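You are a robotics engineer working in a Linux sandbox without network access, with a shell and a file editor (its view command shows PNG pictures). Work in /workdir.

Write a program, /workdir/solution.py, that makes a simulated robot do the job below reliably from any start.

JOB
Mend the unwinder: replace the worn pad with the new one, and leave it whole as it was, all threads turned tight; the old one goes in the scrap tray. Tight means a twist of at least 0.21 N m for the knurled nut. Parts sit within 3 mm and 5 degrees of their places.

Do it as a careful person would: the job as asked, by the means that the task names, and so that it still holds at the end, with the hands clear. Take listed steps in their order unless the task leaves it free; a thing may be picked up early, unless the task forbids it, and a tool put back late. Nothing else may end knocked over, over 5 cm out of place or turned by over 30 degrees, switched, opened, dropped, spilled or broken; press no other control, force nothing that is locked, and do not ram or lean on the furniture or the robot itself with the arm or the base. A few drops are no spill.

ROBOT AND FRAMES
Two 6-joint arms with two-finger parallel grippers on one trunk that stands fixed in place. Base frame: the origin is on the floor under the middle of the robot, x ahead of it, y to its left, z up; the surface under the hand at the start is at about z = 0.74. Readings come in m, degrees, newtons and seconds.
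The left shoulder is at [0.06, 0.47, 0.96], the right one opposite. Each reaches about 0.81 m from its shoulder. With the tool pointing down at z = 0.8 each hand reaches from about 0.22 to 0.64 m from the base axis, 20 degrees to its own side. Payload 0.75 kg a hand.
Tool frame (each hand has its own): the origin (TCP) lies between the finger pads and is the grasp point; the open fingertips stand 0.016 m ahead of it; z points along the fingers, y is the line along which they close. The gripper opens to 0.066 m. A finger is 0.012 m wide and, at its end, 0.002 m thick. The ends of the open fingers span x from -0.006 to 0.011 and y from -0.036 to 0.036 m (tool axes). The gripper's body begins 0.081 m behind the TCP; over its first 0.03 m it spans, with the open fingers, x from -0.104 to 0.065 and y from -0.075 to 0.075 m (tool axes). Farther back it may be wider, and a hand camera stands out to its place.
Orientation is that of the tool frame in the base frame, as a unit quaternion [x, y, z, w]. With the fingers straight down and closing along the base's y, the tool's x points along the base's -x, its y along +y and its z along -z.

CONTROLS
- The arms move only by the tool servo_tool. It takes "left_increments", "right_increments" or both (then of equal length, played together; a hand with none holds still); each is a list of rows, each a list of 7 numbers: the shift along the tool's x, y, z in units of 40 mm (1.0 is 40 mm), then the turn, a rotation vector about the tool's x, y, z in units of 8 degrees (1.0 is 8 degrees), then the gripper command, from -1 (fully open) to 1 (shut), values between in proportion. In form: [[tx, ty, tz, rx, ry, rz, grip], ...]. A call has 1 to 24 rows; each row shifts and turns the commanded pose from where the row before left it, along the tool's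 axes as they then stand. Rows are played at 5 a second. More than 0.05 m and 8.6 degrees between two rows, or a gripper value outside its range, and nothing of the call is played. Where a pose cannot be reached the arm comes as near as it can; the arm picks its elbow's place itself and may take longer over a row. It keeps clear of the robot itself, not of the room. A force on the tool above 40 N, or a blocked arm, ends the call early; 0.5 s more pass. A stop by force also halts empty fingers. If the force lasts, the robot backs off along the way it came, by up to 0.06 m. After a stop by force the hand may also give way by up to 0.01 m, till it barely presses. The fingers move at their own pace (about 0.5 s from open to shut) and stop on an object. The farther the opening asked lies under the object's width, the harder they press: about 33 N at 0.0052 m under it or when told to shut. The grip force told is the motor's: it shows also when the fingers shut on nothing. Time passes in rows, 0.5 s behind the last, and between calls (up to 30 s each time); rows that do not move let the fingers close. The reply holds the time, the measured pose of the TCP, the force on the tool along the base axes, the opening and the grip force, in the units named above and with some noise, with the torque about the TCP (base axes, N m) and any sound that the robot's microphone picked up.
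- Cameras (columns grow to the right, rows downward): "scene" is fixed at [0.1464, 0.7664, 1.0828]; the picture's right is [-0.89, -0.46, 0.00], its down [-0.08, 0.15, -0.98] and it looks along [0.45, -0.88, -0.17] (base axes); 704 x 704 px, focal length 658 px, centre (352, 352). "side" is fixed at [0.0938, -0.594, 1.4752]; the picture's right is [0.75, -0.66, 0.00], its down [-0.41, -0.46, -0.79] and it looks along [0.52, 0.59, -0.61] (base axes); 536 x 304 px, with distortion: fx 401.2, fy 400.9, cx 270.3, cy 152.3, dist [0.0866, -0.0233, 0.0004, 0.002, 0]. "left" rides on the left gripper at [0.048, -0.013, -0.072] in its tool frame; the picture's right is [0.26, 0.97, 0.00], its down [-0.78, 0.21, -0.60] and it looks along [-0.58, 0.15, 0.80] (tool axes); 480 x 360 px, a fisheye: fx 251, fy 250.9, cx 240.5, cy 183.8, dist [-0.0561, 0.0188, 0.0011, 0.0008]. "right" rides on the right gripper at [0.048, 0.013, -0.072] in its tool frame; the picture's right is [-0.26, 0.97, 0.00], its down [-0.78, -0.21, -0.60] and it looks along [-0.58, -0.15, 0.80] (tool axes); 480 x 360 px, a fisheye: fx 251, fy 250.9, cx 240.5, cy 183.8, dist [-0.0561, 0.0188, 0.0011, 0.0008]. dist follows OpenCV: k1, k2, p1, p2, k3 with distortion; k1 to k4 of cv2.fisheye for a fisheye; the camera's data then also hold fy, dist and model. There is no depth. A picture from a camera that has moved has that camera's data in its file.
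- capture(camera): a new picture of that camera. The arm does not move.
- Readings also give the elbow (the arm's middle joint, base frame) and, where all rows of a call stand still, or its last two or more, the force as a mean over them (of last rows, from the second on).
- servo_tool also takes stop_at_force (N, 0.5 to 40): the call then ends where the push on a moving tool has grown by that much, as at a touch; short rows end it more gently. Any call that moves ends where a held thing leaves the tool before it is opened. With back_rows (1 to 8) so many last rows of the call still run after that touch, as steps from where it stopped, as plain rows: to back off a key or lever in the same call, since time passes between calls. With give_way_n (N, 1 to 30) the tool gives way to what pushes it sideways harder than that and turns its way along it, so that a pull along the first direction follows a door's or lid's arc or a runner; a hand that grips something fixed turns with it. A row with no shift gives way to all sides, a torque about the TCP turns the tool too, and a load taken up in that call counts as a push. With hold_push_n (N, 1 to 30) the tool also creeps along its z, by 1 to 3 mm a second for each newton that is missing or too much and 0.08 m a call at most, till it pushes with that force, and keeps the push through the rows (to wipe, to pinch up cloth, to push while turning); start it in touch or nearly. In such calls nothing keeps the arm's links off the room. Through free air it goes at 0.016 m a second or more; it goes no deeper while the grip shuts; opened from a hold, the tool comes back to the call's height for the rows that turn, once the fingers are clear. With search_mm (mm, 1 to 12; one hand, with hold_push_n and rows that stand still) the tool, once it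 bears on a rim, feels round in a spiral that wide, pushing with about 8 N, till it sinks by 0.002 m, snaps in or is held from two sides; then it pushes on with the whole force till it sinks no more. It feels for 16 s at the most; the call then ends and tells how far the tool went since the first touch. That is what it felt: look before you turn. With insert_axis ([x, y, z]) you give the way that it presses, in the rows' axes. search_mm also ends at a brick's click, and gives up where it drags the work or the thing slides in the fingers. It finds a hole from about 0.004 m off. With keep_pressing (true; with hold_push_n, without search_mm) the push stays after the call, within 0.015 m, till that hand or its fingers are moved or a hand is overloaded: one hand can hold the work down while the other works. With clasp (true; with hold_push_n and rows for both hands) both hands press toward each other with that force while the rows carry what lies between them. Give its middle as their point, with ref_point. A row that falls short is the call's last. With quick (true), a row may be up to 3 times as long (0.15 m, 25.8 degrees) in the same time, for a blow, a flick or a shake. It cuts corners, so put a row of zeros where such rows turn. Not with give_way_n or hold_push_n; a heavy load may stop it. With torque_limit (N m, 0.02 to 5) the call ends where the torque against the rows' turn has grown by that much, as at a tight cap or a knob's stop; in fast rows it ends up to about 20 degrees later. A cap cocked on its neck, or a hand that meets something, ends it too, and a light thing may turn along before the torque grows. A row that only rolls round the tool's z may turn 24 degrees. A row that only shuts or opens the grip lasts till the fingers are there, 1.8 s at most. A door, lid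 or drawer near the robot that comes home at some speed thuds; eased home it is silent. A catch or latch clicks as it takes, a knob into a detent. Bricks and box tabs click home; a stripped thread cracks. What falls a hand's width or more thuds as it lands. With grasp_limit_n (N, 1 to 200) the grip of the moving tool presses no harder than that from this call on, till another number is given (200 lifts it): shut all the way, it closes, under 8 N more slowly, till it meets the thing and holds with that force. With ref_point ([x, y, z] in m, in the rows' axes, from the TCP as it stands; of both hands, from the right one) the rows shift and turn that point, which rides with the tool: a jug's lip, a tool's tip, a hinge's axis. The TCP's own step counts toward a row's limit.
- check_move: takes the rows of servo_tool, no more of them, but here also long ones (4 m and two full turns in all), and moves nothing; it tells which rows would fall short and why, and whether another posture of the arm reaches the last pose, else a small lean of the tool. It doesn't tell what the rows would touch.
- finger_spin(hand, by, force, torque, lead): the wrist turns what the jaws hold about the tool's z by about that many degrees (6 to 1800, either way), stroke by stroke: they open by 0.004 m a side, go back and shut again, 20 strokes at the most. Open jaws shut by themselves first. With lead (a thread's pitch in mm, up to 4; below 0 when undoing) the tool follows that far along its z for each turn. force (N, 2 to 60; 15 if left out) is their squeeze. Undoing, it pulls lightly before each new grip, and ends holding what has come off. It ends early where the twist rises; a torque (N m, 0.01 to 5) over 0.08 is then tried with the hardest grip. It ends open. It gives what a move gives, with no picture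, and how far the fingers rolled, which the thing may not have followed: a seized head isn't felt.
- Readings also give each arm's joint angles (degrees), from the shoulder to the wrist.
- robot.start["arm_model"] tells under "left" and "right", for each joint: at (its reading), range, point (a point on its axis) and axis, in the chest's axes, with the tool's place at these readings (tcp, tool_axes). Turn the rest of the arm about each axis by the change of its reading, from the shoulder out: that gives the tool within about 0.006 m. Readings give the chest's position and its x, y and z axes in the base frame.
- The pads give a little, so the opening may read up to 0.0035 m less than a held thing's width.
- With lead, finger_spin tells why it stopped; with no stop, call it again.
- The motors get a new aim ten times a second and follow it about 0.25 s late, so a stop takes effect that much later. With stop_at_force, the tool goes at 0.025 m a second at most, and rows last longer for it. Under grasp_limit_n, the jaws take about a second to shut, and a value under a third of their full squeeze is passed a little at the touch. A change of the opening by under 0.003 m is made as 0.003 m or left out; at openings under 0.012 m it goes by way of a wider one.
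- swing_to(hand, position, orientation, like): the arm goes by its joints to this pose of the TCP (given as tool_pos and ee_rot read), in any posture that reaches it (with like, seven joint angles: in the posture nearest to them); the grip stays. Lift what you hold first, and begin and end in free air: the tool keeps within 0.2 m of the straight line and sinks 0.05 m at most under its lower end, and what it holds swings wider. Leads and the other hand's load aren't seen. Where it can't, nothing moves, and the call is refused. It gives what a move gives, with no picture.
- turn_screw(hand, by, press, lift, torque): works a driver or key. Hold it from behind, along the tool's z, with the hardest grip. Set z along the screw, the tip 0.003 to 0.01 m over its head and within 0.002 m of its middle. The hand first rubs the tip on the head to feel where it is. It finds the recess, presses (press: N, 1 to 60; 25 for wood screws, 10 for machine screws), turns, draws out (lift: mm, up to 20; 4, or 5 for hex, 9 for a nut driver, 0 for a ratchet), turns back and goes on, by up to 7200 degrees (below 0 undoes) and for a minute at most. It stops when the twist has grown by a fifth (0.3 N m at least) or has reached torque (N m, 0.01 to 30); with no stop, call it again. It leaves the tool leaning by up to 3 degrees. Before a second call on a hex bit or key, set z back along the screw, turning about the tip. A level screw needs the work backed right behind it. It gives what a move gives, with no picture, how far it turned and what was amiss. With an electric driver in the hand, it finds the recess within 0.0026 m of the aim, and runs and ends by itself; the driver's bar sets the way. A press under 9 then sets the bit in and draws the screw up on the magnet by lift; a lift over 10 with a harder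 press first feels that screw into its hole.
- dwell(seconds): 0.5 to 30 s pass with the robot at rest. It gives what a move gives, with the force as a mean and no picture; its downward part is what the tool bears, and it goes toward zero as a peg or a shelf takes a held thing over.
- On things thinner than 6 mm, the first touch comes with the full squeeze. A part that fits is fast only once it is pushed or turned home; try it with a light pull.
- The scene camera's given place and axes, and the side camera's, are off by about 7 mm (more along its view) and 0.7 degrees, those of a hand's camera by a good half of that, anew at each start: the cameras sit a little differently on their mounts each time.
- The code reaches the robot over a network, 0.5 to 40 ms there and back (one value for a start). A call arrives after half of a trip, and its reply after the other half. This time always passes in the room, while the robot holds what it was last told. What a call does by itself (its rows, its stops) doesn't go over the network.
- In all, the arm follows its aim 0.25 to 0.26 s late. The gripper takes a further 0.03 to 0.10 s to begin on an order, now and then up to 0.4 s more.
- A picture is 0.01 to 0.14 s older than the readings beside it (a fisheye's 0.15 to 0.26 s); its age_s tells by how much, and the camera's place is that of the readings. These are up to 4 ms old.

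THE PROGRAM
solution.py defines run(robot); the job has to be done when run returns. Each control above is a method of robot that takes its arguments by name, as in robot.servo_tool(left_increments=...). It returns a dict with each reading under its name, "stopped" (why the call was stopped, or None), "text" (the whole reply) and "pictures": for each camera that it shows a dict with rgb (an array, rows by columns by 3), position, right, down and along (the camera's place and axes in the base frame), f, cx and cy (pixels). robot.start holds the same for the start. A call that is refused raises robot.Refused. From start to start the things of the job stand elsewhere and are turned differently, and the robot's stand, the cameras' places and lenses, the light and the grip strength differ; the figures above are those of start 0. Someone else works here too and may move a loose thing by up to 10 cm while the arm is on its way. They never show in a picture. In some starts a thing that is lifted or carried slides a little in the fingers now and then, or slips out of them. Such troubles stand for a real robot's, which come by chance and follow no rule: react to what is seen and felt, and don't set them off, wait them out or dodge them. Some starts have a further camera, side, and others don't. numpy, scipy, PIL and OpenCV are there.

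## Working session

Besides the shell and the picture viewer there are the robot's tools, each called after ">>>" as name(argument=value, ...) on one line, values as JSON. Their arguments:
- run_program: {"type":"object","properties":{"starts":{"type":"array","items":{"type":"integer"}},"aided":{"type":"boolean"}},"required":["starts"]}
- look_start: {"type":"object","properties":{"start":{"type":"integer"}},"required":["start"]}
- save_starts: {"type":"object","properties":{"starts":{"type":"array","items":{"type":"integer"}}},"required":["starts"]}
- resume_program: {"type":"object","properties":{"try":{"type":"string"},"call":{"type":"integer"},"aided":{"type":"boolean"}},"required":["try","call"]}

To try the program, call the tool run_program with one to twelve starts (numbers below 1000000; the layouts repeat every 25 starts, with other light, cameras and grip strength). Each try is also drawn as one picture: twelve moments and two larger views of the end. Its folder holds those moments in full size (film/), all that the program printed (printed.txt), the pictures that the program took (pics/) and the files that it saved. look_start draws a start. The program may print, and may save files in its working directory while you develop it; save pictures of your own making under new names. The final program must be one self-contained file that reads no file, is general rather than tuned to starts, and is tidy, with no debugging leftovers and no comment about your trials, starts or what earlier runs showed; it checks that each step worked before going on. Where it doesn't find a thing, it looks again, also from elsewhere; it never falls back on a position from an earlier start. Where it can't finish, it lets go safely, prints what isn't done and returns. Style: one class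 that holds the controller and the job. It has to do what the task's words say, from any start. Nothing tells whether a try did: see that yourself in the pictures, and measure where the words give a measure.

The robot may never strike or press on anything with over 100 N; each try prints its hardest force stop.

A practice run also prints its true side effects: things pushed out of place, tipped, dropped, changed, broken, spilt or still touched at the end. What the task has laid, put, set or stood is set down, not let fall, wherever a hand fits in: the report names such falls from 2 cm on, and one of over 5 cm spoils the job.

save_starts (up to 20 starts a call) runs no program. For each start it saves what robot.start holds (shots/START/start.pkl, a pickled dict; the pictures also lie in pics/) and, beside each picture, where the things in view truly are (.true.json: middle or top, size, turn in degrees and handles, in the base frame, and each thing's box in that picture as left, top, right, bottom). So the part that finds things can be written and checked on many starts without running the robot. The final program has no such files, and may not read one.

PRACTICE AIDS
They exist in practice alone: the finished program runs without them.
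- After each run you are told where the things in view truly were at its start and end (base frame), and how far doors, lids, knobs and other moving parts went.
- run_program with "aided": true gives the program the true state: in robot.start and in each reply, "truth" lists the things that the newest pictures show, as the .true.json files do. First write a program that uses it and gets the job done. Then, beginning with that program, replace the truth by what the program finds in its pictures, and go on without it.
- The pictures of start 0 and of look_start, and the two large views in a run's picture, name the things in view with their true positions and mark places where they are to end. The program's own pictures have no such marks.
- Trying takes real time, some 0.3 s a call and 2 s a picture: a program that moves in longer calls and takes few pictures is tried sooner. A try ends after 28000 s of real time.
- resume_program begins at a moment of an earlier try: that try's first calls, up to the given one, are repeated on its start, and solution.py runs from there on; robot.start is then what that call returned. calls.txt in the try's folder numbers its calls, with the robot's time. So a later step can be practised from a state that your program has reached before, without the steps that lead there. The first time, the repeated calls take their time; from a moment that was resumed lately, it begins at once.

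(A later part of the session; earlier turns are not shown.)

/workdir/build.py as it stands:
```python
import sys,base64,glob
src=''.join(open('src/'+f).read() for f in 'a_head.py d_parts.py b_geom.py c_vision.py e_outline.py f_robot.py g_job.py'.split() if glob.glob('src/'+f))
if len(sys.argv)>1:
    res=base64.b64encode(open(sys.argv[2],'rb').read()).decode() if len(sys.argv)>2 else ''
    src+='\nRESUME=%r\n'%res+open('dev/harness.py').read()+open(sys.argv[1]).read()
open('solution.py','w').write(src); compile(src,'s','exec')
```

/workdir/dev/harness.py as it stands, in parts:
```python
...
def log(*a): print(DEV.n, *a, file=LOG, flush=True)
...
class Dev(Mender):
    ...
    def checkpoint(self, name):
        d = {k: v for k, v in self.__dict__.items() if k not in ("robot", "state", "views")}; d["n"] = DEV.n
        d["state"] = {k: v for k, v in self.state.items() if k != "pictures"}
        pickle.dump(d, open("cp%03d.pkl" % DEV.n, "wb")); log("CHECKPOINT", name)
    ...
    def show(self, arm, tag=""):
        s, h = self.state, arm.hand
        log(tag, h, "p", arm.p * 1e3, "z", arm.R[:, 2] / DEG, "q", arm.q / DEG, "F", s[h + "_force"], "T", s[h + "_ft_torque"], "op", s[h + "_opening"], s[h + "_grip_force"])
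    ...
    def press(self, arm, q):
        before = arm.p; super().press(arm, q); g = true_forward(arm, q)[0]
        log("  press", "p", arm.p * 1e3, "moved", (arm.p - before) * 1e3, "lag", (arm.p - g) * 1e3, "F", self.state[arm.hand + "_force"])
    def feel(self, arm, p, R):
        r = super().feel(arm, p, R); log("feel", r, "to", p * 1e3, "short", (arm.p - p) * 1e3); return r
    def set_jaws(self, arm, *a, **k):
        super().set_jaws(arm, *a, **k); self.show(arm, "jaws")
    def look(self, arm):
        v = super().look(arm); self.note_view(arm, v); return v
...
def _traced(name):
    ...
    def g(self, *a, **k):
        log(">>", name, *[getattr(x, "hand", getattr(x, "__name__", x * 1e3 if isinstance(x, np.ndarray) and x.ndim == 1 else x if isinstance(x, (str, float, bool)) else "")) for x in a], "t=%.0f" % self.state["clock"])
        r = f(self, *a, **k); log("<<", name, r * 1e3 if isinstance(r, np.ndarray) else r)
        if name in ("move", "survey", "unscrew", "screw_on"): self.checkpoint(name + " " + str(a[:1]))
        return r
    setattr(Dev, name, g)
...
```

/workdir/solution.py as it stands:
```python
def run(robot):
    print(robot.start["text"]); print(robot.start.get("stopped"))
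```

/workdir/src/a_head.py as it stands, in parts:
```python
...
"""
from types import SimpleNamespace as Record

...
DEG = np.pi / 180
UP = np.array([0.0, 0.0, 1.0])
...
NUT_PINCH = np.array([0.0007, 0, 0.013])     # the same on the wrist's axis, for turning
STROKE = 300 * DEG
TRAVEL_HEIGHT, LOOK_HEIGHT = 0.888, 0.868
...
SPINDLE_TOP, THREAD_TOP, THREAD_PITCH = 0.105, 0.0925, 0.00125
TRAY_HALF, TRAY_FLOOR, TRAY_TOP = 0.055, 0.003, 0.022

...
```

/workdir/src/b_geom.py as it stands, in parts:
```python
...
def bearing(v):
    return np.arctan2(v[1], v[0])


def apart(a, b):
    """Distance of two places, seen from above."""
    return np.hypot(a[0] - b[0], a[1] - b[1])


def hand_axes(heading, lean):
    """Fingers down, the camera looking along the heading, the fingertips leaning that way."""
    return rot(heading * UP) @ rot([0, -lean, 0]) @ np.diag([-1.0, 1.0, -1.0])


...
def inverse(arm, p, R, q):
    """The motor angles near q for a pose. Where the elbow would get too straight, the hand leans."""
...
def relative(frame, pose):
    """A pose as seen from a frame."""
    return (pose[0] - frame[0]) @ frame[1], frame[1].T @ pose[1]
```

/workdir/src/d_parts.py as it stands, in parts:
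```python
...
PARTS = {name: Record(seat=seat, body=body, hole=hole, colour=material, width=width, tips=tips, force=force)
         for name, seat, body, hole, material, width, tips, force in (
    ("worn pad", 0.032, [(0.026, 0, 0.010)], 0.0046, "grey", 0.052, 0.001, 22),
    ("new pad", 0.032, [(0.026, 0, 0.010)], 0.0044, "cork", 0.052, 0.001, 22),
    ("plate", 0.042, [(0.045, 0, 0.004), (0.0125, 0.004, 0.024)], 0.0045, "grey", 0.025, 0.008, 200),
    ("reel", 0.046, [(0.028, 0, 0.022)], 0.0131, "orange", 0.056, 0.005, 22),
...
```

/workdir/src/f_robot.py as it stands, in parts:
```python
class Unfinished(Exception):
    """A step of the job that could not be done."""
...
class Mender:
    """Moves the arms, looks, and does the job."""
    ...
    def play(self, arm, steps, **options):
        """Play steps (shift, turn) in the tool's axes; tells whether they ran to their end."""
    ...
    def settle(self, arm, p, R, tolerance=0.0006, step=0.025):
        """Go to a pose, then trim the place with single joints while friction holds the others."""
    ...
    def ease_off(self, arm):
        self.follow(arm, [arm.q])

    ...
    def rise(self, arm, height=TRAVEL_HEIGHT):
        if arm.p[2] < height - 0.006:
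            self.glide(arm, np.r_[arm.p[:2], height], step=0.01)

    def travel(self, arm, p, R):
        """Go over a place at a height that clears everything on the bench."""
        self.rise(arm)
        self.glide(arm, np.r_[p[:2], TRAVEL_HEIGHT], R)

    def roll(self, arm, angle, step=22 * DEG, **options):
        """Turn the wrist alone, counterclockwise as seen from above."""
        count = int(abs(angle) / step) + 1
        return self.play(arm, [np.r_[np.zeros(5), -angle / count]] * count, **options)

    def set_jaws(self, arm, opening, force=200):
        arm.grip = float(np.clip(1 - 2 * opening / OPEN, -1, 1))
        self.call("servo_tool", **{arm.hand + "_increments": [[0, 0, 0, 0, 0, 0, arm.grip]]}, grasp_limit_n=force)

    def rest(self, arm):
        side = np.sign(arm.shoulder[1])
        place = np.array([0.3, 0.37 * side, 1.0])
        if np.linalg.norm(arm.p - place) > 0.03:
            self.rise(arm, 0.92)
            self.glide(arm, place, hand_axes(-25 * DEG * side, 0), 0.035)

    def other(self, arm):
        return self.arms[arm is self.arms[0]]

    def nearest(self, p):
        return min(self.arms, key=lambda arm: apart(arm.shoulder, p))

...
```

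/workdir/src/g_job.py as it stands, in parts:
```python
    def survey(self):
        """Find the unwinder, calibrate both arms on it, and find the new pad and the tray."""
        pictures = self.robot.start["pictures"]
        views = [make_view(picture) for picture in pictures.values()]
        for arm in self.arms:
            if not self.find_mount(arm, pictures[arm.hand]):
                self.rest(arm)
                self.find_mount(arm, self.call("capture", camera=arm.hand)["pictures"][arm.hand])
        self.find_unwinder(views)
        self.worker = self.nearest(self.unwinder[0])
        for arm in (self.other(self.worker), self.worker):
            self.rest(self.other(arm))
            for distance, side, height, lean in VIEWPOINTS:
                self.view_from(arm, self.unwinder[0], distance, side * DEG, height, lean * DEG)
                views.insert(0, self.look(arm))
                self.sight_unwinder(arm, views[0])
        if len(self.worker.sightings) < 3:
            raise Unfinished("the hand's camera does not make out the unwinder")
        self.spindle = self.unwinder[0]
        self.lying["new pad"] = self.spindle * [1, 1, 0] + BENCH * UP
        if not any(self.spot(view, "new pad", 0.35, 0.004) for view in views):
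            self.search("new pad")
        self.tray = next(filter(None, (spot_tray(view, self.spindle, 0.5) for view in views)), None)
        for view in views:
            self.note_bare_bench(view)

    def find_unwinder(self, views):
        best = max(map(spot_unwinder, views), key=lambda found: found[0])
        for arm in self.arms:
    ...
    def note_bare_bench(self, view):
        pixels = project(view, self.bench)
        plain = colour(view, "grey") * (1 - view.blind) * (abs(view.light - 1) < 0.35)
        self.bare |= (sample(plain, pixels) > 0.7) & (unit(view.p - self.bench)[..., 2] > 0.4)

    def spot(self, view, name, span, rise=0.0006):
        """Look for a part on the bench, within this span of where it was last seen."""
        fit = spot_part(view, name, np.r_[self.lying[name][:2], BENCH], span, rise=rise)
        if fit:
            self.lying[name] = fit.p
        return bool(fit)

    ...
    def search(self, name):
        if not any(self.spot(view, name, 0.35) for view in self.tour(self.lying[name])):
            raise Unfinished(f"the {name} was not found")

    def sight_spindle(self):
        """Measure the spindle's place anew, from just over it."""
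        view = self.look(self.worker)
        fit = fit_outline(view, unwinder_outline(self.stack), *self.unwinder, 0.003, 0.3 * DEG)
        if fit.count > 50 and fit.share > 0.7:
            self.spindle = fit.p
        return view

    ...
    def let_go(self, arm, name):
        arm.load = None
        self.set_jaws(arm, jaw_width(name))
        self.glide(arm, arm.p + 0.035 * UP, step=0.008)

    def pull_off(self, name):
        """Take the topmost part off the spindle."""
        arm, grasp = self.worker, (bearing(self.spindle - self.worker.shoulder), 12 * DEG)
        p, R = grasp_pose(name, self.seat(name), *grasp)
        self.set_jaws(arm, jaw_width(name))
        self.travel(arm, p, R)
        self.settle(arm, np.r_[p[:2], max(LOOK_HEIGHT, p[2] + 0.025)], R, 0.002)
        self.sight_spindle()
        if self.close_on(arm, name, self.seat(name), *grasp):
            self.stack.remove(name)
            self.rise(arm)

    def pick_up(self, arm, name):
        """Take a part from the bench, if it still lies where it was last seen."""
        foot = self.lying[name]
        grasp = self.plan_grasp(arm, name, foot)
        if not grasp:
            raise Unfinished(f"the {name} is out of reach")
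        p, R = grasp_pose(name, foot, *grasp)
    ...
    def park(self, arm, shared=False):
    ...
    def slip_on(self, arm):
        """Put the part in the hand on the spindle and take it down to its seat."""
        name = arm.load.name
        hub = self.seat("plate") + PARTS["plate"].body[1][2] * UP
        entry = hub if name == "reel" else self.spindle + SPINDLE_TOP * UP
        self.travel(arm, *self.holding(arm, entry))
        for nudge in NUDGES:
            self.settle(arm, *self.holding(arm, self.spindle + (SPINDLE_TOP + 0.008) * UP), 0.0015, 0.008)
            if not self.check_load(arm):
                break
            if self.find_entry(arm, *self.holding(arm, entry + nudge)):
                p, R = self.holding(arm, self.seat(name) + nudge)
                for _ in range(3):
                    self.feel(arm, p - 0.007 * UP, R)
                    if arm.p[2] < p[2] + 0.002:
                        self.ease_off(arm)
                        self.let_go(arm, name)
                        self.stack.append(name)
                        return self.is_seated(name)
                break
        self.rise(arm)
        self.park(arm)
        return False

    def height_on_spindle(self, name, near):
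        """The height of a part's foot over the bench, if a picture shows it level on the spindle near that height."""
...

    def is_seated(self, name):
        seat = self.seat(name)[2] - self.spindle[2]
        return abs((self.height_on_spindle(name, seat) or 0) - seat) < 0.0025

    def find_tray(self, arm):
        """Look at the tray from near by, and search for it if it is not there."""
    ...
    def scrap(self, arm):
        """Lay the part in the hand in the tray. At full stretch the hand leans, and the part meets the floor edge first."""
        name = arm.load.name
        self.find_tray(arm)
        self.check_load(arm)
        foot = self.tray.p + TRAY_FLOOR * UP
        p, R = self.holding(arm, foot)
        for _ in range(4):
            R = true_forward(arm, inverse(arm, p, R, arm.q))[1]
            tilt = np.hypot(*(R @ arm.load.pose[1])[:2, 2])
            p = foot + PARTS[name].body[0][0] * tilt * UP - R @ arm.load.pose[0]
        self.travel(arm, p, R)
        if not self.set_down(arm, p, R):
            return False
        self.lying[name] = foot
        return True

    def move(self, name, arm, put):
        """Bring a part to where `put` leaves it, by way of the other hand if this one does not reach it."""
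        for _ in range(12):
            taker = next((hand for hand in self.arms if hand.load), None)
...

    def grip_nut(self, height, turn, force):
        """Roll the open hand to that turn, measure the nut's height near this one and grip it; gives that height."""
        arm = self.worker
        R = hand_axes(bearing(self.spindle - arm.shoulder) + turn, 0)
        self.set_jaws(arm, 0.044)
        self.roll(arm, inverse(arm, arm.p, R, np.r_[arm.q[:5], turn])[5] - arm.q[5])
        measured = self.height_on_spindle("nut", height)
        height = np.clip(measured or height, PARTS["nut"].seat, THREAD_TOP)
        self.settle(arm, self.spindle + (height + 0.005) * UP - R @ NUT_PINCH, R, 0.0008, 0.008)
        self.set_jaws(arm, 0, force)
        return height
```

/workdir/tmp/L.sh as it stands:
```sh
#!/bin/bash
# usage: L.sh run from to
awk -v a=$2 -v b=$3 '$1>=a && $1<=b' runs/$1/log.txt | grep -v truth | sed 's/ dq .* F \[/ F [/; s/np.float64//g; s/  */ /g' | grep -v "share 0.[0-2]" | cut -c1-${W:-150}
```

View /workdir/runs/016_start8/film.png

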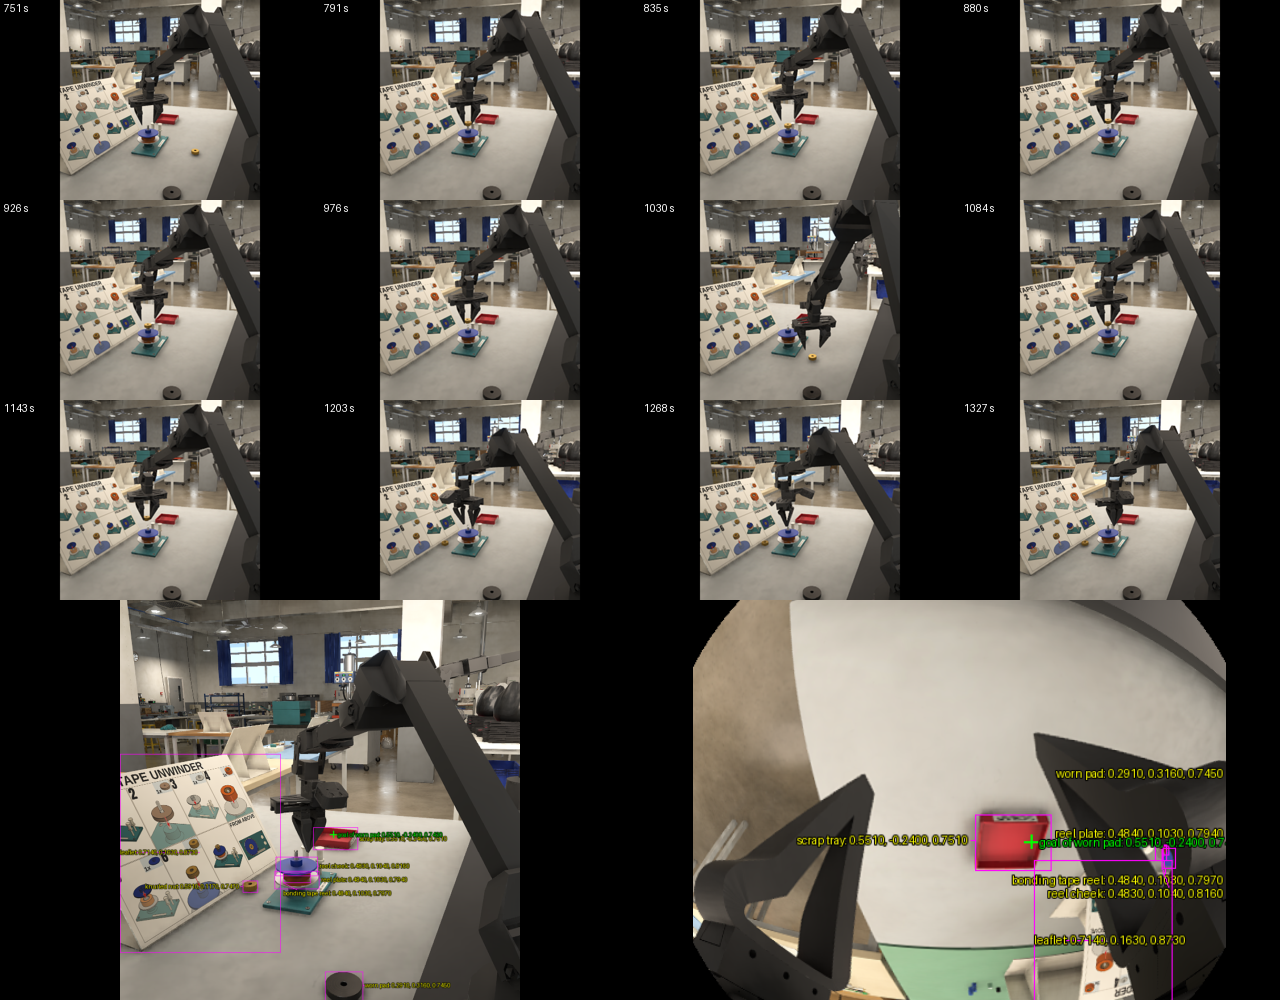

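```bash
cd /workdir; W=230 tmp/L.sh 016_start8 1014 1290 | grep -v glide | head -20; cat runs/016_start8/printed.txt | tail; head -5 runs/016_start8/calls.txt; tail -3 runs/016_start8/calls.txt
```

```text
1087 start left p [487.07 109.55 841.73] z [ 0.62 -0.68 -57.29] q [41.53 49.1 54.8 -2.41 75.01 91.01] F [0.3, 0.0, -0.4] T [-0.11, -0.11, -0.16] op 0.0289 12.9
1088 jaws left p [481.26 119.6 859.64] z [ -3.17 -0.45 -57.21] q [ 40.33 48.02 53.4 -0.19 80.59 -124.61] F [-12.3, 10.0, -0.5] T [-0.14, -0.17, 0.03] op 0.0 25.4
1089 step 0 left p [481.37 119.79 859.64] z [ -3.16 -0.43 -57.21] q [ 40.31 48.02 53.4 -0.2 80.59 -126.49] F [-6.6, 7.3, 1.4] T [-0.02, 0.04, 0.02] op 0.0 25.1
1090 step 1 left p [481.45 119.88 859.63] z [ -3.12 -0.37 -57.21] q [ 40.33 48.02 53.4 -0.28 80.59 -128.14] F [-7.5, 6.0, 0.7] T [-0.03, 0.06, 0.05] op 0.0 25.3
1091 step 2 left p [481.76 119.71 858.92] z [ -2.99 -0.42 -57.22] q [ 40.34 48.03 53.52 -0.32 80.33 -130.27] F [-5.5, 3.5, 0.0] T [-0.02, 0.08, 0.03] op 0.0 25.6
1092 step 3 left p [481.64 119.67 858.9 ] z [ -2.95 -0.35 -57.22] q [ 40.38 48.02 53.53 -0.4 80.33 -132.12] F [-4.8, 4.0, 0.5] T [-0.07, 0.02, 0.04] op 0.0 24.6
1093 step 4 left p [481.87 119.86 858.9 ] z [ -2.87 -0.29 -57.22] q [ 40.38 48.02 53.54 -0.5 80.31 -134.19] F [-8.5, 7.4, 0.2] T [-0.19, -0.11, 0.03] op 0.0 25.0
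1094 step 5 left p [481.82 118.85 859.13] z [ -2.93 -0.59 -57.22] q [ 40.37 48.03 53.48 -0.21 80.21 -136.3 ] F [-0.9, 0.7, 1.6] T [0.1, 0.21, 0.04] op 0.0 25.2
1095 step 6 left p [481.91 118.94 859.12] z [ -2.89 -0.54 -57.22] q [ 40.38 48.03 53.47 -0.28 80.21 -138.22] F [-8.9, 7.6, -1.4] T [-0.18, -0.13, 0.03] op 0.0 25.4
1096 step 7 left p [482.05 119.12 859.12] z [ -2.85 -0.52 -57.22] q [ 40.37 48.02 53.49 -0.32 80.19 -140.08] F [0.3, 0.1, 0.9] T [0.01, 0.11, 0.04] op 0.0 24.5
1097 step 8 left p [482.23 119.31 859.11] z [ -2.81 -0.46 -57.23] q [ 40.37 48.02 53.49 -0.4 80.19 -142.22] F [-8.8, 8.0, -0.8] T [-0.16, -0.08, 0.04] op 0.0 24.9
1098 step 9 left p [481.12 119.31 859.24] z [ -3.12 -0.44 -57.21] q [ 40.37 48.03 53.47 -0.21 80.47 -144.42] F [-11.3, 10.4, -0.6] T [-0.06, -0.19, 0.01] op 0.0 25.2
1099 step 10 left p [481.22 119.5 859.14] z [ -3.09 -0.38 -57.21] q [ 40.38 48.03 53.48 -0.27 80.46 -146.13] F [-9.3, 8.0, 0.0] T [-0.17, -0.08, -0.01] op 0.0 25.1
1100 step 11 left p [481.31 119.72 859.22] z [ -3.08 -0.34 -57.21] q [ 40.37 48.02 53.47 -0.32 80.49 -148.15] F [-9.5, 7.4, 0.3] T [-0.14, -0.07, 0.03] op 0.0 25.1
1101 step 12 left p [481.4 119.81 859.49] z [ -3.02 -0.29 -57.22] q [ 40.38 48. 53.47 -0.39 80.51 -150.28] F [-9.3, 8.4, -1.0] T [-0.12, -0.11, 0.03] op 0.0 25.0
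1102 step 13 left p [481.47 118.92 858.44] z [ -2.95 -0.58 -57.22] q [ 40.38 48. 53.67 -0.2 80.07 -152.38] F [-4.8, 3.2, -0.2] T [-0.1, -0.21, -0.03] op 0.0 24.9
1103 step 14 left p [481.58 118.99 858.35] z [ -2.95 -0.6 -57.22] q [ 40.36 48. 53.68 -0.18 80.04 -154.22] F [-1.3, 1.4, 0.2] T [-0.13, -0.09, 0.02] op 0.0 24.9
1104 step 15 left p [481.61 119.14 858.32] z [ -2.93 -0.52 -57.22] q [ 40.38 48.02 53.66 -0.25 80.08 -156.3 ] F [0.0, -0.7, 1.1] T [-0.04, 0.03, 0.0] op 0.0 24.6
1105 step 16 left p [481.7 119.24 858.32] z [ -2.92 -0.5 -57.22] q [ 40.37 48.02 53.66 -0.28 80.08 -158.12] F [0.1, -0.3, 0.7] T [0.0, 0.08, 0.04] op 0.0 25.0
1106 step 17 left p [481.44 119.69 858.5 ] z [ -2.94 -0.35 -57.22] q [ 40.39 47.98 53.69 -0.38 80.2 -160.1 ] F [-10.6, 8.2, -1.6] T [-0.2, -0.16, 0.04] op 0.0 24.8
1 2.8 s servo_tool
2 5.9 s servo_tool
3 7.0 s dwell
4 7.0 s capture
5 8.9 s servo_tool
1131 1324.4 s servo_tool
1132 1325.7 s servo_tool
1133 1327.1 s servo_tool
```

```bash
cd /workdir; python3 - <<'E'
s=open('src/g_job.py').read()
s=s.replace("""                    if arm.p[2] < p[2] + 0.002:
                        self.ease_off(arm)""","""                    if arm.p[2] < p[2] + 0.004:
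                        self.ease_off(arm)""")
s=s.replace('''    def grip_nut(self, height, turn, force):''','''    def come_over_nut(self):
        arm = self.worker
        R = hand_axes(bearing(self.spindle - arm.shoulder), 0)
        p = self.spindle + (SPINDLE_TOP + 0.012) * UP - R @ NUT_PINCH
        self.rest(self.other(arm))
        self.set_jaws(arm, NUT_JAWS)
        self.travel(arm, p, R)
        self.settle(arm, p, R, 0.002)
        self.sight_spindle()

    def grip_nut(self, height, turn, force):''')
s=s.replace("self.set_jaws(arm, 0.044)","self.set_jaws(arm, NUT_JAWS)")
open('src/g_job.py','w').write(s)
s=open('src/a_head.py').read()
s=s.replace("STROKE = 300 * DEG","NUT_JAWS, STROKE = 0.044, 300 * DEG")
open('src/a_head.py','w').write(s)
E
cat > dev/e12.py <<'E'
def run(robot):
    m=Dev(robot); m.survey(); w=m.worker
    m.come_over_nut()
    m.grip_nut(0.085,30*DEG,200)
    st=lambda a:[np.r_[np.zeros(5),-a*DEG],np.zeros(6),np.zeros(6),np.zeros(6)]
    for i in range(12):
        m.play(w,st(1.5)); m.show(w,'undo %d'%i)
    m.roll(w,20*DEG)
    for i in range(70):
        m.play(w,st(-2)); m.show(w,'step %d'%i)
    m.set_jaws(w,0.044); m.height_on_spindle('nut',0.085); m.rise(w)
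E
python3 build.py dev/e12.py
```

```text
(no output)
```

>>> run_program(starts=[2,6])

```text
start 2: the program ran to its end; ended at 168 s after 134 calls; force stops 0; side effects: none; picture: runs/017_start2/film.png
truly, at the start (base frame, m): new pad middle [0.399, 0.029, 0.745], turned -37.0 degrees; reel plate middle [0.494, 0.123, 0.794], turned -84.0 degrees; bonding tape reel middle [0.494, 0.123, 0.797], turned -84.0 degrees; reel cheek middle [0.494, 0.123, 0.816], turned -84.0 degrees; knurled nut middle [0.494, 0.123, 0.832], turned -84.0 degrees; worn pad middle [0.494, 0.123, 0.777], turned -84.0 degrees; scrap tray top [0.553, -0.223, 0.743], turned -84.0 degrees; scrap tray middle [0.553, -0.223, 0.751], turned -84.0 degrees
truly, at the end (base frame, m): new pad middle [0.399, 0.029, 0.745], turned -37.0 degrees; reel plate middle [0.494, 0.123, 0.794], turned -84.0 degrees; bonding tape reel middle [0.494, 0.123, 0.797], turned -89.0 degrees; reel cheek middle [0.494, 0.123, 0.816], turned -94.0 degrees; knurled nut middle [0.494, 0.123, 0.832], turned -136.0 degrees; worn pad middle [0.494, 0.123, 0.777], turned -84.0 degrees; scrap tray top [0.553, -0.223, 0.743], turned -84.0 degrees; leaflet middle [0.748, 0.037, 0.873], turned -80.0 degrees; scrap tray middle [0.553, -0.223, 0.751], turned -84.0 degrees

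start 6: the program ran to its end; ended at 169 s after 133 calls; force stops 0; side effects: none; picture: runs/017_start6/film.png
truly, at the start (base frame, m): new pad middle [0.493, 0.293, 0.745], turned 38.0 degrees; reel plate middle [0.416, 0.246, 0.794], turned -59.0 degrees; bonding tape reel middle [0.416, 0.246, 0.797], turned -59.0 degrees; reel cheek middle [0.416, 0.246, 0.816], turned -59.0 degrees; knurled nut middle [0.416, 0.246, 0.832], turned -59.0 degrees; scrap tray top [0.612, -0.044, 0.743], turned -59.0 degrees; leaflet middle [0.676, 0.471, 0.873], turned -55.0 degrees; scrap tray middle [0.612, -0.044, 0.751], turned -59.0 degrees
truly, at the end (base frame, m): new pad middle [0.493, 0.293, 0.745], turned 38.0 degrees; reel plate middle [0.416, 0.246, 0.794], turned -60.0 degrees; bonding tape reel middle [0.416, 0.246, 0.797], turned -64.0 degrees; reel cheek middle [0.416, 0.246, 0.816], turned -70.0 degrees; knurled nut middle [0.416, 0.246, 0.832], turned -113.0 degrees; scrap tray top [0.612, -0.044, 0.743], turned -59.0 degrees; leaflet middle [0.676, 0.471, 0.873], turned -55.0 degrees; scrap tray middle [0.612, -0.044, 0.751], turned -59.0 degrees
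```

```bash
cd /workdir; for r in 017_start2 017_start6; do grep -E " (undo|step) |stopped" runs/$r/log.txt | sed 's/  */ /g; s/\[ /[/g; s/ \]/]/g' | python3 -c "
import sys,re
for l in sys.stdin:
    m=re.search(r'(undo|step) (\d+) .*q \[(.*?)\] F (\[.*?\]) T \[(.*?)\] op (\S+) (\S+)',l)
    if m: print(m[1][0]+m[2], m[3].split()[-1], m[5].split(',')[-1], end=' | ')
    else: print('\n',l[:300])
"; echo; done; W=200 tmp/L.sh 017_start2 0 48 | grep -v glide
```

```text
u0 30.09  -0.1 | u1 31.02  -0.11 | u2 32.04  -0.23 | u3 33.6  -0.22 | u4 35.13  -0.19 | u5 36.86  -0.21 | u6 38.55  -0.18 | u7 39.83  -0.21 | u8 41.97  -0.11 | u9 42.71  -0.16 | u10 44.46  -0.2 | u11 46.24  -0.14 | s0 65.83  0.12 | s1 63.77  0.06 | s2 62.  0.07 | s3 60.17  0.1 | s4 58.1  0.1 | s5 56.17  0.12 | s6 54.18  0.12 | s7 52.21  0.11 | s8 50.17  0.15 | s9 48.07  0.15 | s10 46.21  0.16 | s11 44.24  0.18 | s12 42.37  0.17 | s13 40.59  0.17 | s14 38.5  0.18 | s15 36.52  0.2 | s16 34.4  0.14 | s17 32.31  0.15 | s18 30.21  0.13 | s19 28.4  0.18 | s20 26.88  0.22 | s21 25.34  0.29 | s22 22.93  0.3 | s23 21.5  0.35 | s24 19.18  0.31 | s25 17.31  0.32 | s26 15.03  0.3 | s27 13.67  0.34 | s28 11.25  0.32 | s29 9.46  0.38 | s30 7.77  0.39 | s31 5.61  0.36 | s32 3.69  0.38 | s33 1.89  0.43 | s34 -0.11  0.38 | s35 -1.93  0.43 | s36 -3.68  0.45 | s37 -5.91  0.48 | s38 -7.48  0.46 | s39 -9.59  0.48 | s40 -11.67  0.51 | s41 -13.57  0.54 | s42 -15.35  0.55 | s43 -17.12  0.59 | s44 -19.32  0.5 | s45 -21.53  0.52 | s46 -23.71  0.41 | s47 -26.11  0.41 | s48 -28.1  0.41 | s49 -30.39  0.38 | s50 -32.31  0.35 | s51 -34.37  0.36 | s52 -36.72  0.34 | s53 -39.57  0.2 | s54 -41.37  0.18 | s55 -44.09  0.08 | s56 -45.87  0.16 | s57 -46.92  0.25 | s58 -48.8  0.31 | s59 -50.2  0.44 | s60 -51.75  0.48 | s61 -53.42  0.56 | s62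 -55.19  0.52 | s63 -57.29  0.58 | s64 -59.24  0.58 | s65 -61.72  0.47 | s66 -63.79  0.45 | s67 -66.35  0.41 | s68 -69.9  0.06 | s69 -71.79  0.2 | 
u0 31.75  -0.19 | u1 33.73  -0.09 | u2 35.07  -0.18 | u3 35.91  -0.33 | u4 37.83  -0.19 | u5 38.96  -0.26 | u6 40.92  -0.17 | u7 41.81  -0.31 | u8 43.48  -0.25 | u9 45.49  -0.15 | u10 46.49  -0.24 | u11 48.6  -0.08 | s0 68.15  0.01 | s1 66.11  -0.01 | s2 63.98  0.01 | s3 62.01  0.0 | s4 60.11  0.05 | s5 58.21  -0.01 | s6 56.29  0.04 | s7 54.18  0.09 | s8 52.88  0.21 | s9 50.57  0.18 | s10 48.38  0.1 | s11 47.01  0.24 | s12 45.01  0.22 | s13 42.99  0.2 | s14 41.11  0.2 | s15 39.3  0.25 | s16 37.14  0.2 | s17 34.63  0.19 | s18 32.93  0.21 | s19 30.9  0.21 | s20 29.56  0.26 | s21 26.99  0.22 | s22 25.46  0.26 | s23 22.98  0.23 | s24 20.87  0.24 | s25 18.56  0.2 | s26 16.7  0.14 | s27 15.51  0.25 | s28 13.6  0.25 | s29 11.58  0.35 | s30 9.72  0.36 | s31 7.9  0.35 | s32 5.97  0.39 | s33 3.78  0.24 | s34 2.29  0.36 | s35 -0.09  0.33 | s36 -2.25  0.27 | s37 -3.41  0.44 | s38 -5.67  0.42 | s39 -7.8  0.32 | s40 -9.9  0.36 | s41 -11.38  0.48 | s42 -13.69  0.39 | s43 -15.6  0.4 | s44 -17.37  0.41 | s45 -19.49  0.39 | s46 -21.09  0.42 | s47 -23.21  0.43 | s48 -25.26  0.46 | s49 -26.7  0.56 | s50 -28.97  0.48 | s51 -30.91  0.49 | s52 -32.9  0.58 | s53 -34.8  0.57 | s54 -37.  0.53 | s55 -39.33  0.51 | s56 -41.1  0.54 | s57 -43.7  0.47 | s58 -45.68  0.47 | s59 -47.52  0.46 | s60 -51.05  0.23 | s61 -52.89  0.26 | s62 -55.08  0.18 | s63 -56.78  0.2 | s64 -58.49  0.25 | s65 -60.12  0.3 | s66 -62.1  0.32 | s67 -63.88  0.39 | s68 -68.09  0.07 | s69 -68.66  0.3 | 
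0 >> survey t=0
0 fit v000_0.jpg find_mount n 88 share 0.98 p [ 302.27 188.74 1087.24] moved [ 1.43 0.53 -3.2 ] [-0.22 0.04 -0.18]
0 fit v000_1.jpg find_mount n 87 share 0.97 p [ 333.79 -107.4 1041.41] moved [-1.05 -0.04 3.9 ] [-0.18 0.09 0.13]
4 fit v004_0.jpg <genexpr> n 235 share 0.91 p [491.88 120.62 736.77] moved [-1.12 -0.87 -0.58] [-0.36 1.26 1.11]
4 fit v004_0.jpg <genexpr> n 236 share 0.92 p [491.87 120.63 736.78] moved [ 3.97 5.19 -3.22] [-0.39 1.25 -2.88]
4 calib unw [501.98 123.36 740.02] -83.0 (array([ 0., -0., -0., 0., 0., -0.]), array([ 52.75, -14.47, -73.19])) (array([-0. , 0.18, -0.31, -0.81, -0.88, 0. ]), array([ 46.11, 12.32, -68.76])) t 0.0
7 fit v007_0.jpg <genexpr> n 231 share 0.93 p [501.66 124.26 740.77] moved [-0.32 0.9 0.75] [ 0.61 -0.05 0.33]
7 calib unw [500.51 121.56 739.89] -82.8 (array([ 0., 0., -0., 0., 0., -0.]), array([ 52.75, -14.47, -73.19])) (array([-0. , -0.23, 0.43, -0.9 , -1.11, -0.08]), array([ 45.98, 12.33, -68.93])) t 0.1
10 fit v010_0.jpg <genexpr> n 237 share 0.95 p [501.64 122.68 740.04] moved [ 2.6 -1.04 -0.17] [-0.26 -0.36 -0.3 ]
10 calib unw [502.57 119.02 739.88] -84.0 (array([ 0., -0., 0., 0., -0., -0.]), array([ 52.75, -14.47, -73.19])) (array([-0. , -0.76, 1.43, -0.79, -1.68, 1.09]), array([ 45.87, 12.29, -69. ])) t 0.1
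13 fit v013_0.jpg <genexpr> n 226 share 0.95 p [502.49 119.69 739.93] moved [1.18 1.46 2.04] [0.4 0.11 0.32]
13 calib unw [501.32 119.21 739.83] -83.6 (array([-0., 0., 0., -0., -0., -0.]), array([ 52.75, -14.47, -73.19])) (array([ 0. , -0.9 , 1.65, -0.78, -1.75, 0.7 ]), array([ 45.8 , 12.36, -69.04])) t 0.1
16 fit v016_0.jpg <genexpr> n 214 share 0.88 p [500.86 118.69 740.32] moved [0.95 0.47 2.39] [ 0.16 -0. 0.1 ]
16 calib unw [501.21 119.06 739.83] -83.6 (array([ 0., 0., -0., 0., 0., 0.]), array([ 52.75, -14.47, -73.19])) (array([-0. , -0.86, 1.6 , -0.79, -1.71, 0.68]), array([ 45.79, 12.38, -69.04])) t 0.1
21 fit v021_0.jpg <genexpr> n 215 share 0.95 p [499.5 110.69 740.6 ] moved [ 3.52 1.74 -0.25] [-1.03 -0.68 -0.93]
21 fit v021_0.jpg <genexpr> n 215 share 0.95 p [499.5 110.7 740.6] moved [ 4.13 -4.36 0.6 ] [-1. -0.71 -4.5 ]
21 calib unw [497.09 122.17 739.78] -83.2 (array([-0.25, -0.15, -0.12, -0.34, 1.41, 1.12]), array([ 52.73, -14.49, -73.21])) (array([ 0.41, -0.86, 1.59, -0.79, -1.71, 0.69]), array([ 45.79, 12.39, -69
24 fit v024_0.jpg <genexpr> n 227 share 0.95 p [495.2 123.56 740.73] moved [ 0.44 -1.88 1.07] [-0.46 -0.33 -0.14]
24 calib unw [491.84 126.43 739.73] -82.8 (array([-0.22, -0.55, 0.76, -0.28, 1.39, 1.52]), array([ 52.96, -14.71, -73.11])) (array([ 0.97, -0.81, 1.53, -0.77, -1.72, 0.88]), array([ 45.76, 12.45, -69.
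27 fit v027_0.jpg <genexpr> n 212 share 0.88 p [490.75 125.61 739.59] moved [ 0.73 1.2 -1.08] [0.58 0.19 0.03]
27 calib unw [492.46 126.07 739.77] -82.9 (array([-0.46, -0.59, 0.88, -0.01, 1.13, 1. ]), array([ 53.27, -15.13, -73.07])) (array([ 0.93, -0.8 , 1.51, -0.77, -1.72, 0.93]), array([ 45.75, 12.47, -69.0
30 fit v030_0.jpg <genexpr> n 184 share 0.94 p [494.6 124.59 739.7 ] moved [ 2.14 -1.49 -0.08] [0.17 0.32 0.03]
30 calib unw [491.4 127.15 739.13] -82.9 (array([-0.46, -0.98, 1.78, -0.03, 0.55, 1.06]), array([ 53.43, -15.11, -73.45])) (array([ 1.06, -0.7 , 1.46, -0.77, -1.76, 0.98]), array([ 45.76, 12.48, -69.0
33 fit v033_0.jpg <genexpr> n 223 share 0.96 p [490.66 127.21 739.28] moved [1.59 1.06 0.84] [-0.05 0.05 -0.14]
33 calib unw [491.42 127.31 739.19] -83.0 (array([-0.49, -0.99, 1.78, -0.03, 0.56, 0.97]), array([ 53.39, -15.12, -73.37])) (array([ 1.08, -0.69, 1.43, -0.76, -1.76, 1.07]), array([ 45.74, 12.51, -69.
33 fit v033_0.jpg fit_part n 63 share 0.66 p [563.81 87.48 736.21] moved [ 6.79 -3.43 -3.79] [0.25 0.66 0. ]
33 fit v033_0.jpg fit_part n 88 share 0.92 p [395.54 30.98 738.39] moved [ 0.52 -1.13 -1.61] [ 0.09 -0.09 -0. ]
33 fit v027_0.jpg spot_tray n 100 share 1.00 p [ 555.03 -231.02 734.28] moved [-2.39 10.67 -5.72] [ 0.88 -0.07 1.95]
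33 << survey None
33 CHECKPOINT survey ()
34 jaws left p [465.43 145.68 884.74] z [ 5.48 -4.87 -56.82] q [38.99 33.01 75.91 0.48 62.82 -1.43] F [-5.9, 6.7, -0.4] T [-0.18, -0.16, 0.03] op 0.044 0.1
36 settle True calls 1 err [-1.05 -0.37 -1.31] [-0.1 0.2 -0.58]
38 fit v038_0.jpg sight_spindle n 89 share 1.00 p [490.86 127.19 740.09] moved [-0.56 -0.12 0.9 ] [-0.07 -0.09 -0.09]
38 >> grip_nut 0.085 0.5235987755982988 t=48
39 jaws left p [490.89 126.52 867.87] z [ -0.25 -0.13 -57.3 ] q [38.95 46.72 54.03 0.3 78.43 -1.62] F [-2.5, 2.0, 1.1] T [0.12, 0.0, -0.02] op 0.044 0.1
40 >> height_on_spindle nut 0.085 t=49
42 fit v042_0.jpg fit_part n 72 share 1.00 p [489.13 126.98 828.57] moved [-1.73 -0.21 3.48] [-0.88 -1.05 -0. ]
42 << height_on_spindle 0.08541335311647569
46 settle True calls 4 err [ 0.77 0.4 -0.62] [-0.09 -0.57 0.34]
47 jaws left p [492.55 127.17 842.79] z [ 0.73 -0.25 -57.29] q [38.98 47.71 57.08 -0.23 73.54 29.37] F [-4.5, 4.0, 0.2] T [-0.3, -0.23, 0.05] op 0.0283 33.1
47 << grip_nut 0.08541335311647569
48 undo 0 left p [492.56 127.08 842.78] z [ 0.74 -0.21 -57.29] q [39. 47.74 57.02 -0.27 73.58 30.09] F [8.2, -7.5, 0.3] T [0.03, 0.17, -0.1] op 0.0283 33.2
```

```bash
cd /workdir; python3 - <<'E'
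s=open('src/g_job.py').read()
s=s.replace('''            self.stack.remove(name)
            self.rise(arm)

    def pick_up''','''            self.stack.remove(name)
            if name != "nut" or self.feel(arm, arm.p + 0.012 * UP, R):
                self.rise(arm)
            else:
                self.let_go(arm, name)
                self.stack.append(name)
                self.unscrew(THREAD_TOP - THREAD_PITCH)

    def pick_up''')
s=s.replace('''        self.lying[name] = foot
        return True

    def move''','''        self.lying[name] = foot
        if not self.spot(self.look(arm), name, 0.04, 0.003):
            self.search(name)
        return abs(relative((self.tray.p, self.tray.R), (self.lying[name], R))[0][:2]).max() < TRAY_HALF - 0.02

    def move''')
s=s.replace('''        for view in views:
            self.note_bare_bench(view)
''','''        for view in views:
            self.note_bare_bench(view)
        if not self.tray:
            self.find_tray(self.worker)
''')
s+='''
    def unscrew(self, height=PARTS["nut"].seat):
        """Turn the nut up, stroke by stroke, till a whole stroke has begun at the thread's end."""
        self.come_over_nut()
        for _ in range(10):
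            height = self.grip_nut(height, -STROKE / 2, 200)
            self.roll(self.worker, STROKE)
            if height > THREAD_TOP - THREAD_PITCH / 2:
                break
            height += THREAD_PITCH * STROKE / (2 * np.pi)
        self.leave_nut()

    def screw_on(self):
        """Run the nut down with a light grip, till it meets the cheek."""
        arm, height = self.worker, THREAD_TOP
        self.come_over_nut()
        for stroke_number in range(12):
            height = self.grip_nut(height, STROKE / 2, 15 if stroke_number else 200)
            self.press(arm, inverse(arm, arm.p - 0.002 * UP, arm.R, arm.q))
            if not self.roll(arm, -STROKE, torque_limit=0.15) and height < PARTS["nut"].seat + 1.5 * THREAD_PITCH:
                break
            self.ease_off(arm)
            height -= THREAD_PITCH * STROKE / (2 * np.pi)

    def tighten(self):
        """Turn the nut on in small steps, till it steadily takes about twice the twist that is asked for."""
        arm, seat, twists = self.worker, PARTS["nut"].seat, [0.0]
        step = [np.r_[np.zeros(5), 3 * DEG]] + [np.zeros(6)] * 3
        for attempt in range(5):
            self.grip_nut(seat, 70 * DEG, 200)
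            readings = []
            while len(readings) < 45 and max(twists) < TWIST_AIM - 0.03 * attempt:
                self.play(arm, step)
                readings.append(self.state[arm.hand + "_ft_torque"][2])
                twists.append(sum(readings[-4:]) / 4)
            if len(readings) < 45:
                break
        self.leave_nut()
        if max(twists) < TWIST_AIM - 0.12 or not self.is_seated("nut", seat):
            raise Unfinished("the nut did not draw tight")

    def leave_nut(self):
        self.let_go(self.worker, "nut")
        self.roll(self.worker, -self.worker.q[5])

    # ------------------------------------------------------------ the job

    def discard_pad(self):
        reached = apart(self.tray.p, self.worker.shoulder) < 0.6
        self.move("worn pad", self.worker if reached else self.nearest(self.tray.p), self.scrap)

    def withdraw(self):
        """Set down whatever is still held, and take the hands away."""
        for arm in self.arms:
            with suppress(Unfinished, Lost, self.robot.Refused):
                for _ in range(3):
                    if arm.load:
                        self.park(arm)
        for arm in self.arms:
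            arm.load = None
        for arm in self.arms:
            self.set_jaws(arm, max(arm.opening, NUT_JAWS))
            self.rest(arm)

    def mend(self):
        steps = [("find the things", self.survey), ("undo the nut", self.unscrew)]
        steps += [(f"take off the {name}", lambda name=name: self.move(name, self.worker, self.park))
                  for name in ("nut", "cheek", "reel", "plate")]
        steps += [("scrap the worn pad", self.discard_pad)]
        steps += [(f"fit the {name}", lambda name=name: self.move(name, self.worker, self.slip_on))
                  for name in ("new pad", "plate", "reel", "cheek", "nut")]
        steps += [("screw the nut on", self.screw_on), ("tighten the nut", self.tighten)]
        try:
            while steps:
                steps[0][1]()
                del steps[0]
            print("The unwinder is mended.")
        except (Unfinished, self.robot.Refused) as reason:
            print(f"Stopped: {reason}. Not done: {', '.join(label for label, _ in steps)}.")
        self.withdraw()


def run(robot):
    Mender(robot).mend()
'''
s=s.replace('''    def is_seated(self, name):
        seat = self.seat(name)[2] - self.spindle[2]
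''','''    def is_seated(self, name, seat=None):
        seat = seat or self.seat(name)[2] - self.spindle[2]
''')
open('src/g_job.py','w').write(s)
s=open('src/a_head.py').read()
s=s.replace("from types import","from contextlib import suppress\nfrom types import")
s=s.replace("TRAY_HALF, TRAY_FLOOR","TWIST_AIM = 0.42                             # N m as read; 0.21 is asked for, and the wrist's friction reads too\nTRAY_HALF, TRAY_FLOOR")
open('src/a_head.py','w').write(s)
s=open('dev/harness.py').read()
s=s.replace('''    def set_jaws(self''','''    def play(self, arm, steps, **k):
        r = super().play(arm, steps, **k)
        if len(steps) == 4 and not np.any(steps[1]): log("twist", "%.1f" % (arm.q[5] / DEG), self.state[arm.hand + "_ft_torque"][2])
        return r
    def set_jaws(self''')
s=s.replace('''        if name in ("move", "survey", "unscrew", "screw_on"): self.checkpoint(name + " " + str(a[:1]))\n''','''        if name in ("move", "survey", "unscrew", "screw_on"): self.checkpoint(name + " " + str(a[:1]))\n''')
open('dev/harness.py','w').write(s)
E
cat > dev/full.py <<'E'
def run(robot):
    m=Dev(robot); m.mend(); log("END t=%.0f" % m.state["clock"])
E
python3 build.py dev/full.py; sed -n 1,30p tmp/lay.py; cat tmp/t6.py | head -40
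```

```text
import pickle,json,glob,numpy as np
LAY={}
for s in range(40):
    th={}
    for f in glob.glob(f'/workdir/shots/{s}/pics/*.true.json'):
        for t in json.load(open(f))['things']:
            if 'centre' in t or t['name'] not in th: th[t['name']]=t
    LAY[s]=th
if __name__=='__main__':
  for s,th in LAY.items():
    c=th['knurled nut']; p=th['new pad']['centre']; t=th['scrap tray']; t=t.get('centre',t.get('top')); l=th.get('leaflet')
    print(s,'unw',c['centre'][:2],c['yaw'],'pad',p[:2],'tray',t[:2],'leaf',(l['centre'][:2],l['yaw'],l['size']) if l else None,[n for n in th if n not in ('new pad','worn pad','reel plate','bonding tape reel','reel cheek','knurled nut','scrap tray','leaflet')])
exec(open('solution.py').read())
import pickle,sys; sys.path.insert(0,'tmp')
np.set_printoptions(precision=2,suppress=True,linewidth=200)
from lay import LAY
st=pickle.load(open('shots/0/start.pkl','rb'))
print(st['arm_model']['left']['range'])
for s in range(25):
    c=np.array(LAY[s]['knurled nut']['centre']); arm=make_arm(st,'left' if s!=1 else 'right'); q0=read_motors(st,arm)
    o=''
    for z in(.8435,.851,.868):
        R=hand_axes(bearing(c-arm.shoulder),0); q=inverse(arm,np.r_[c[:2],z],R,q0); p,RR,_=true_forward(arm,q)
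        o+=f' lean {np.degrees(np.arccos(-RR[2,2])):.1f} elbow {q[2]/DEG:.0f} pitch {q[4]/DEG:.0f} |'
    print(s,'%.3f'%apart(c,arm.shoulder),o)
```

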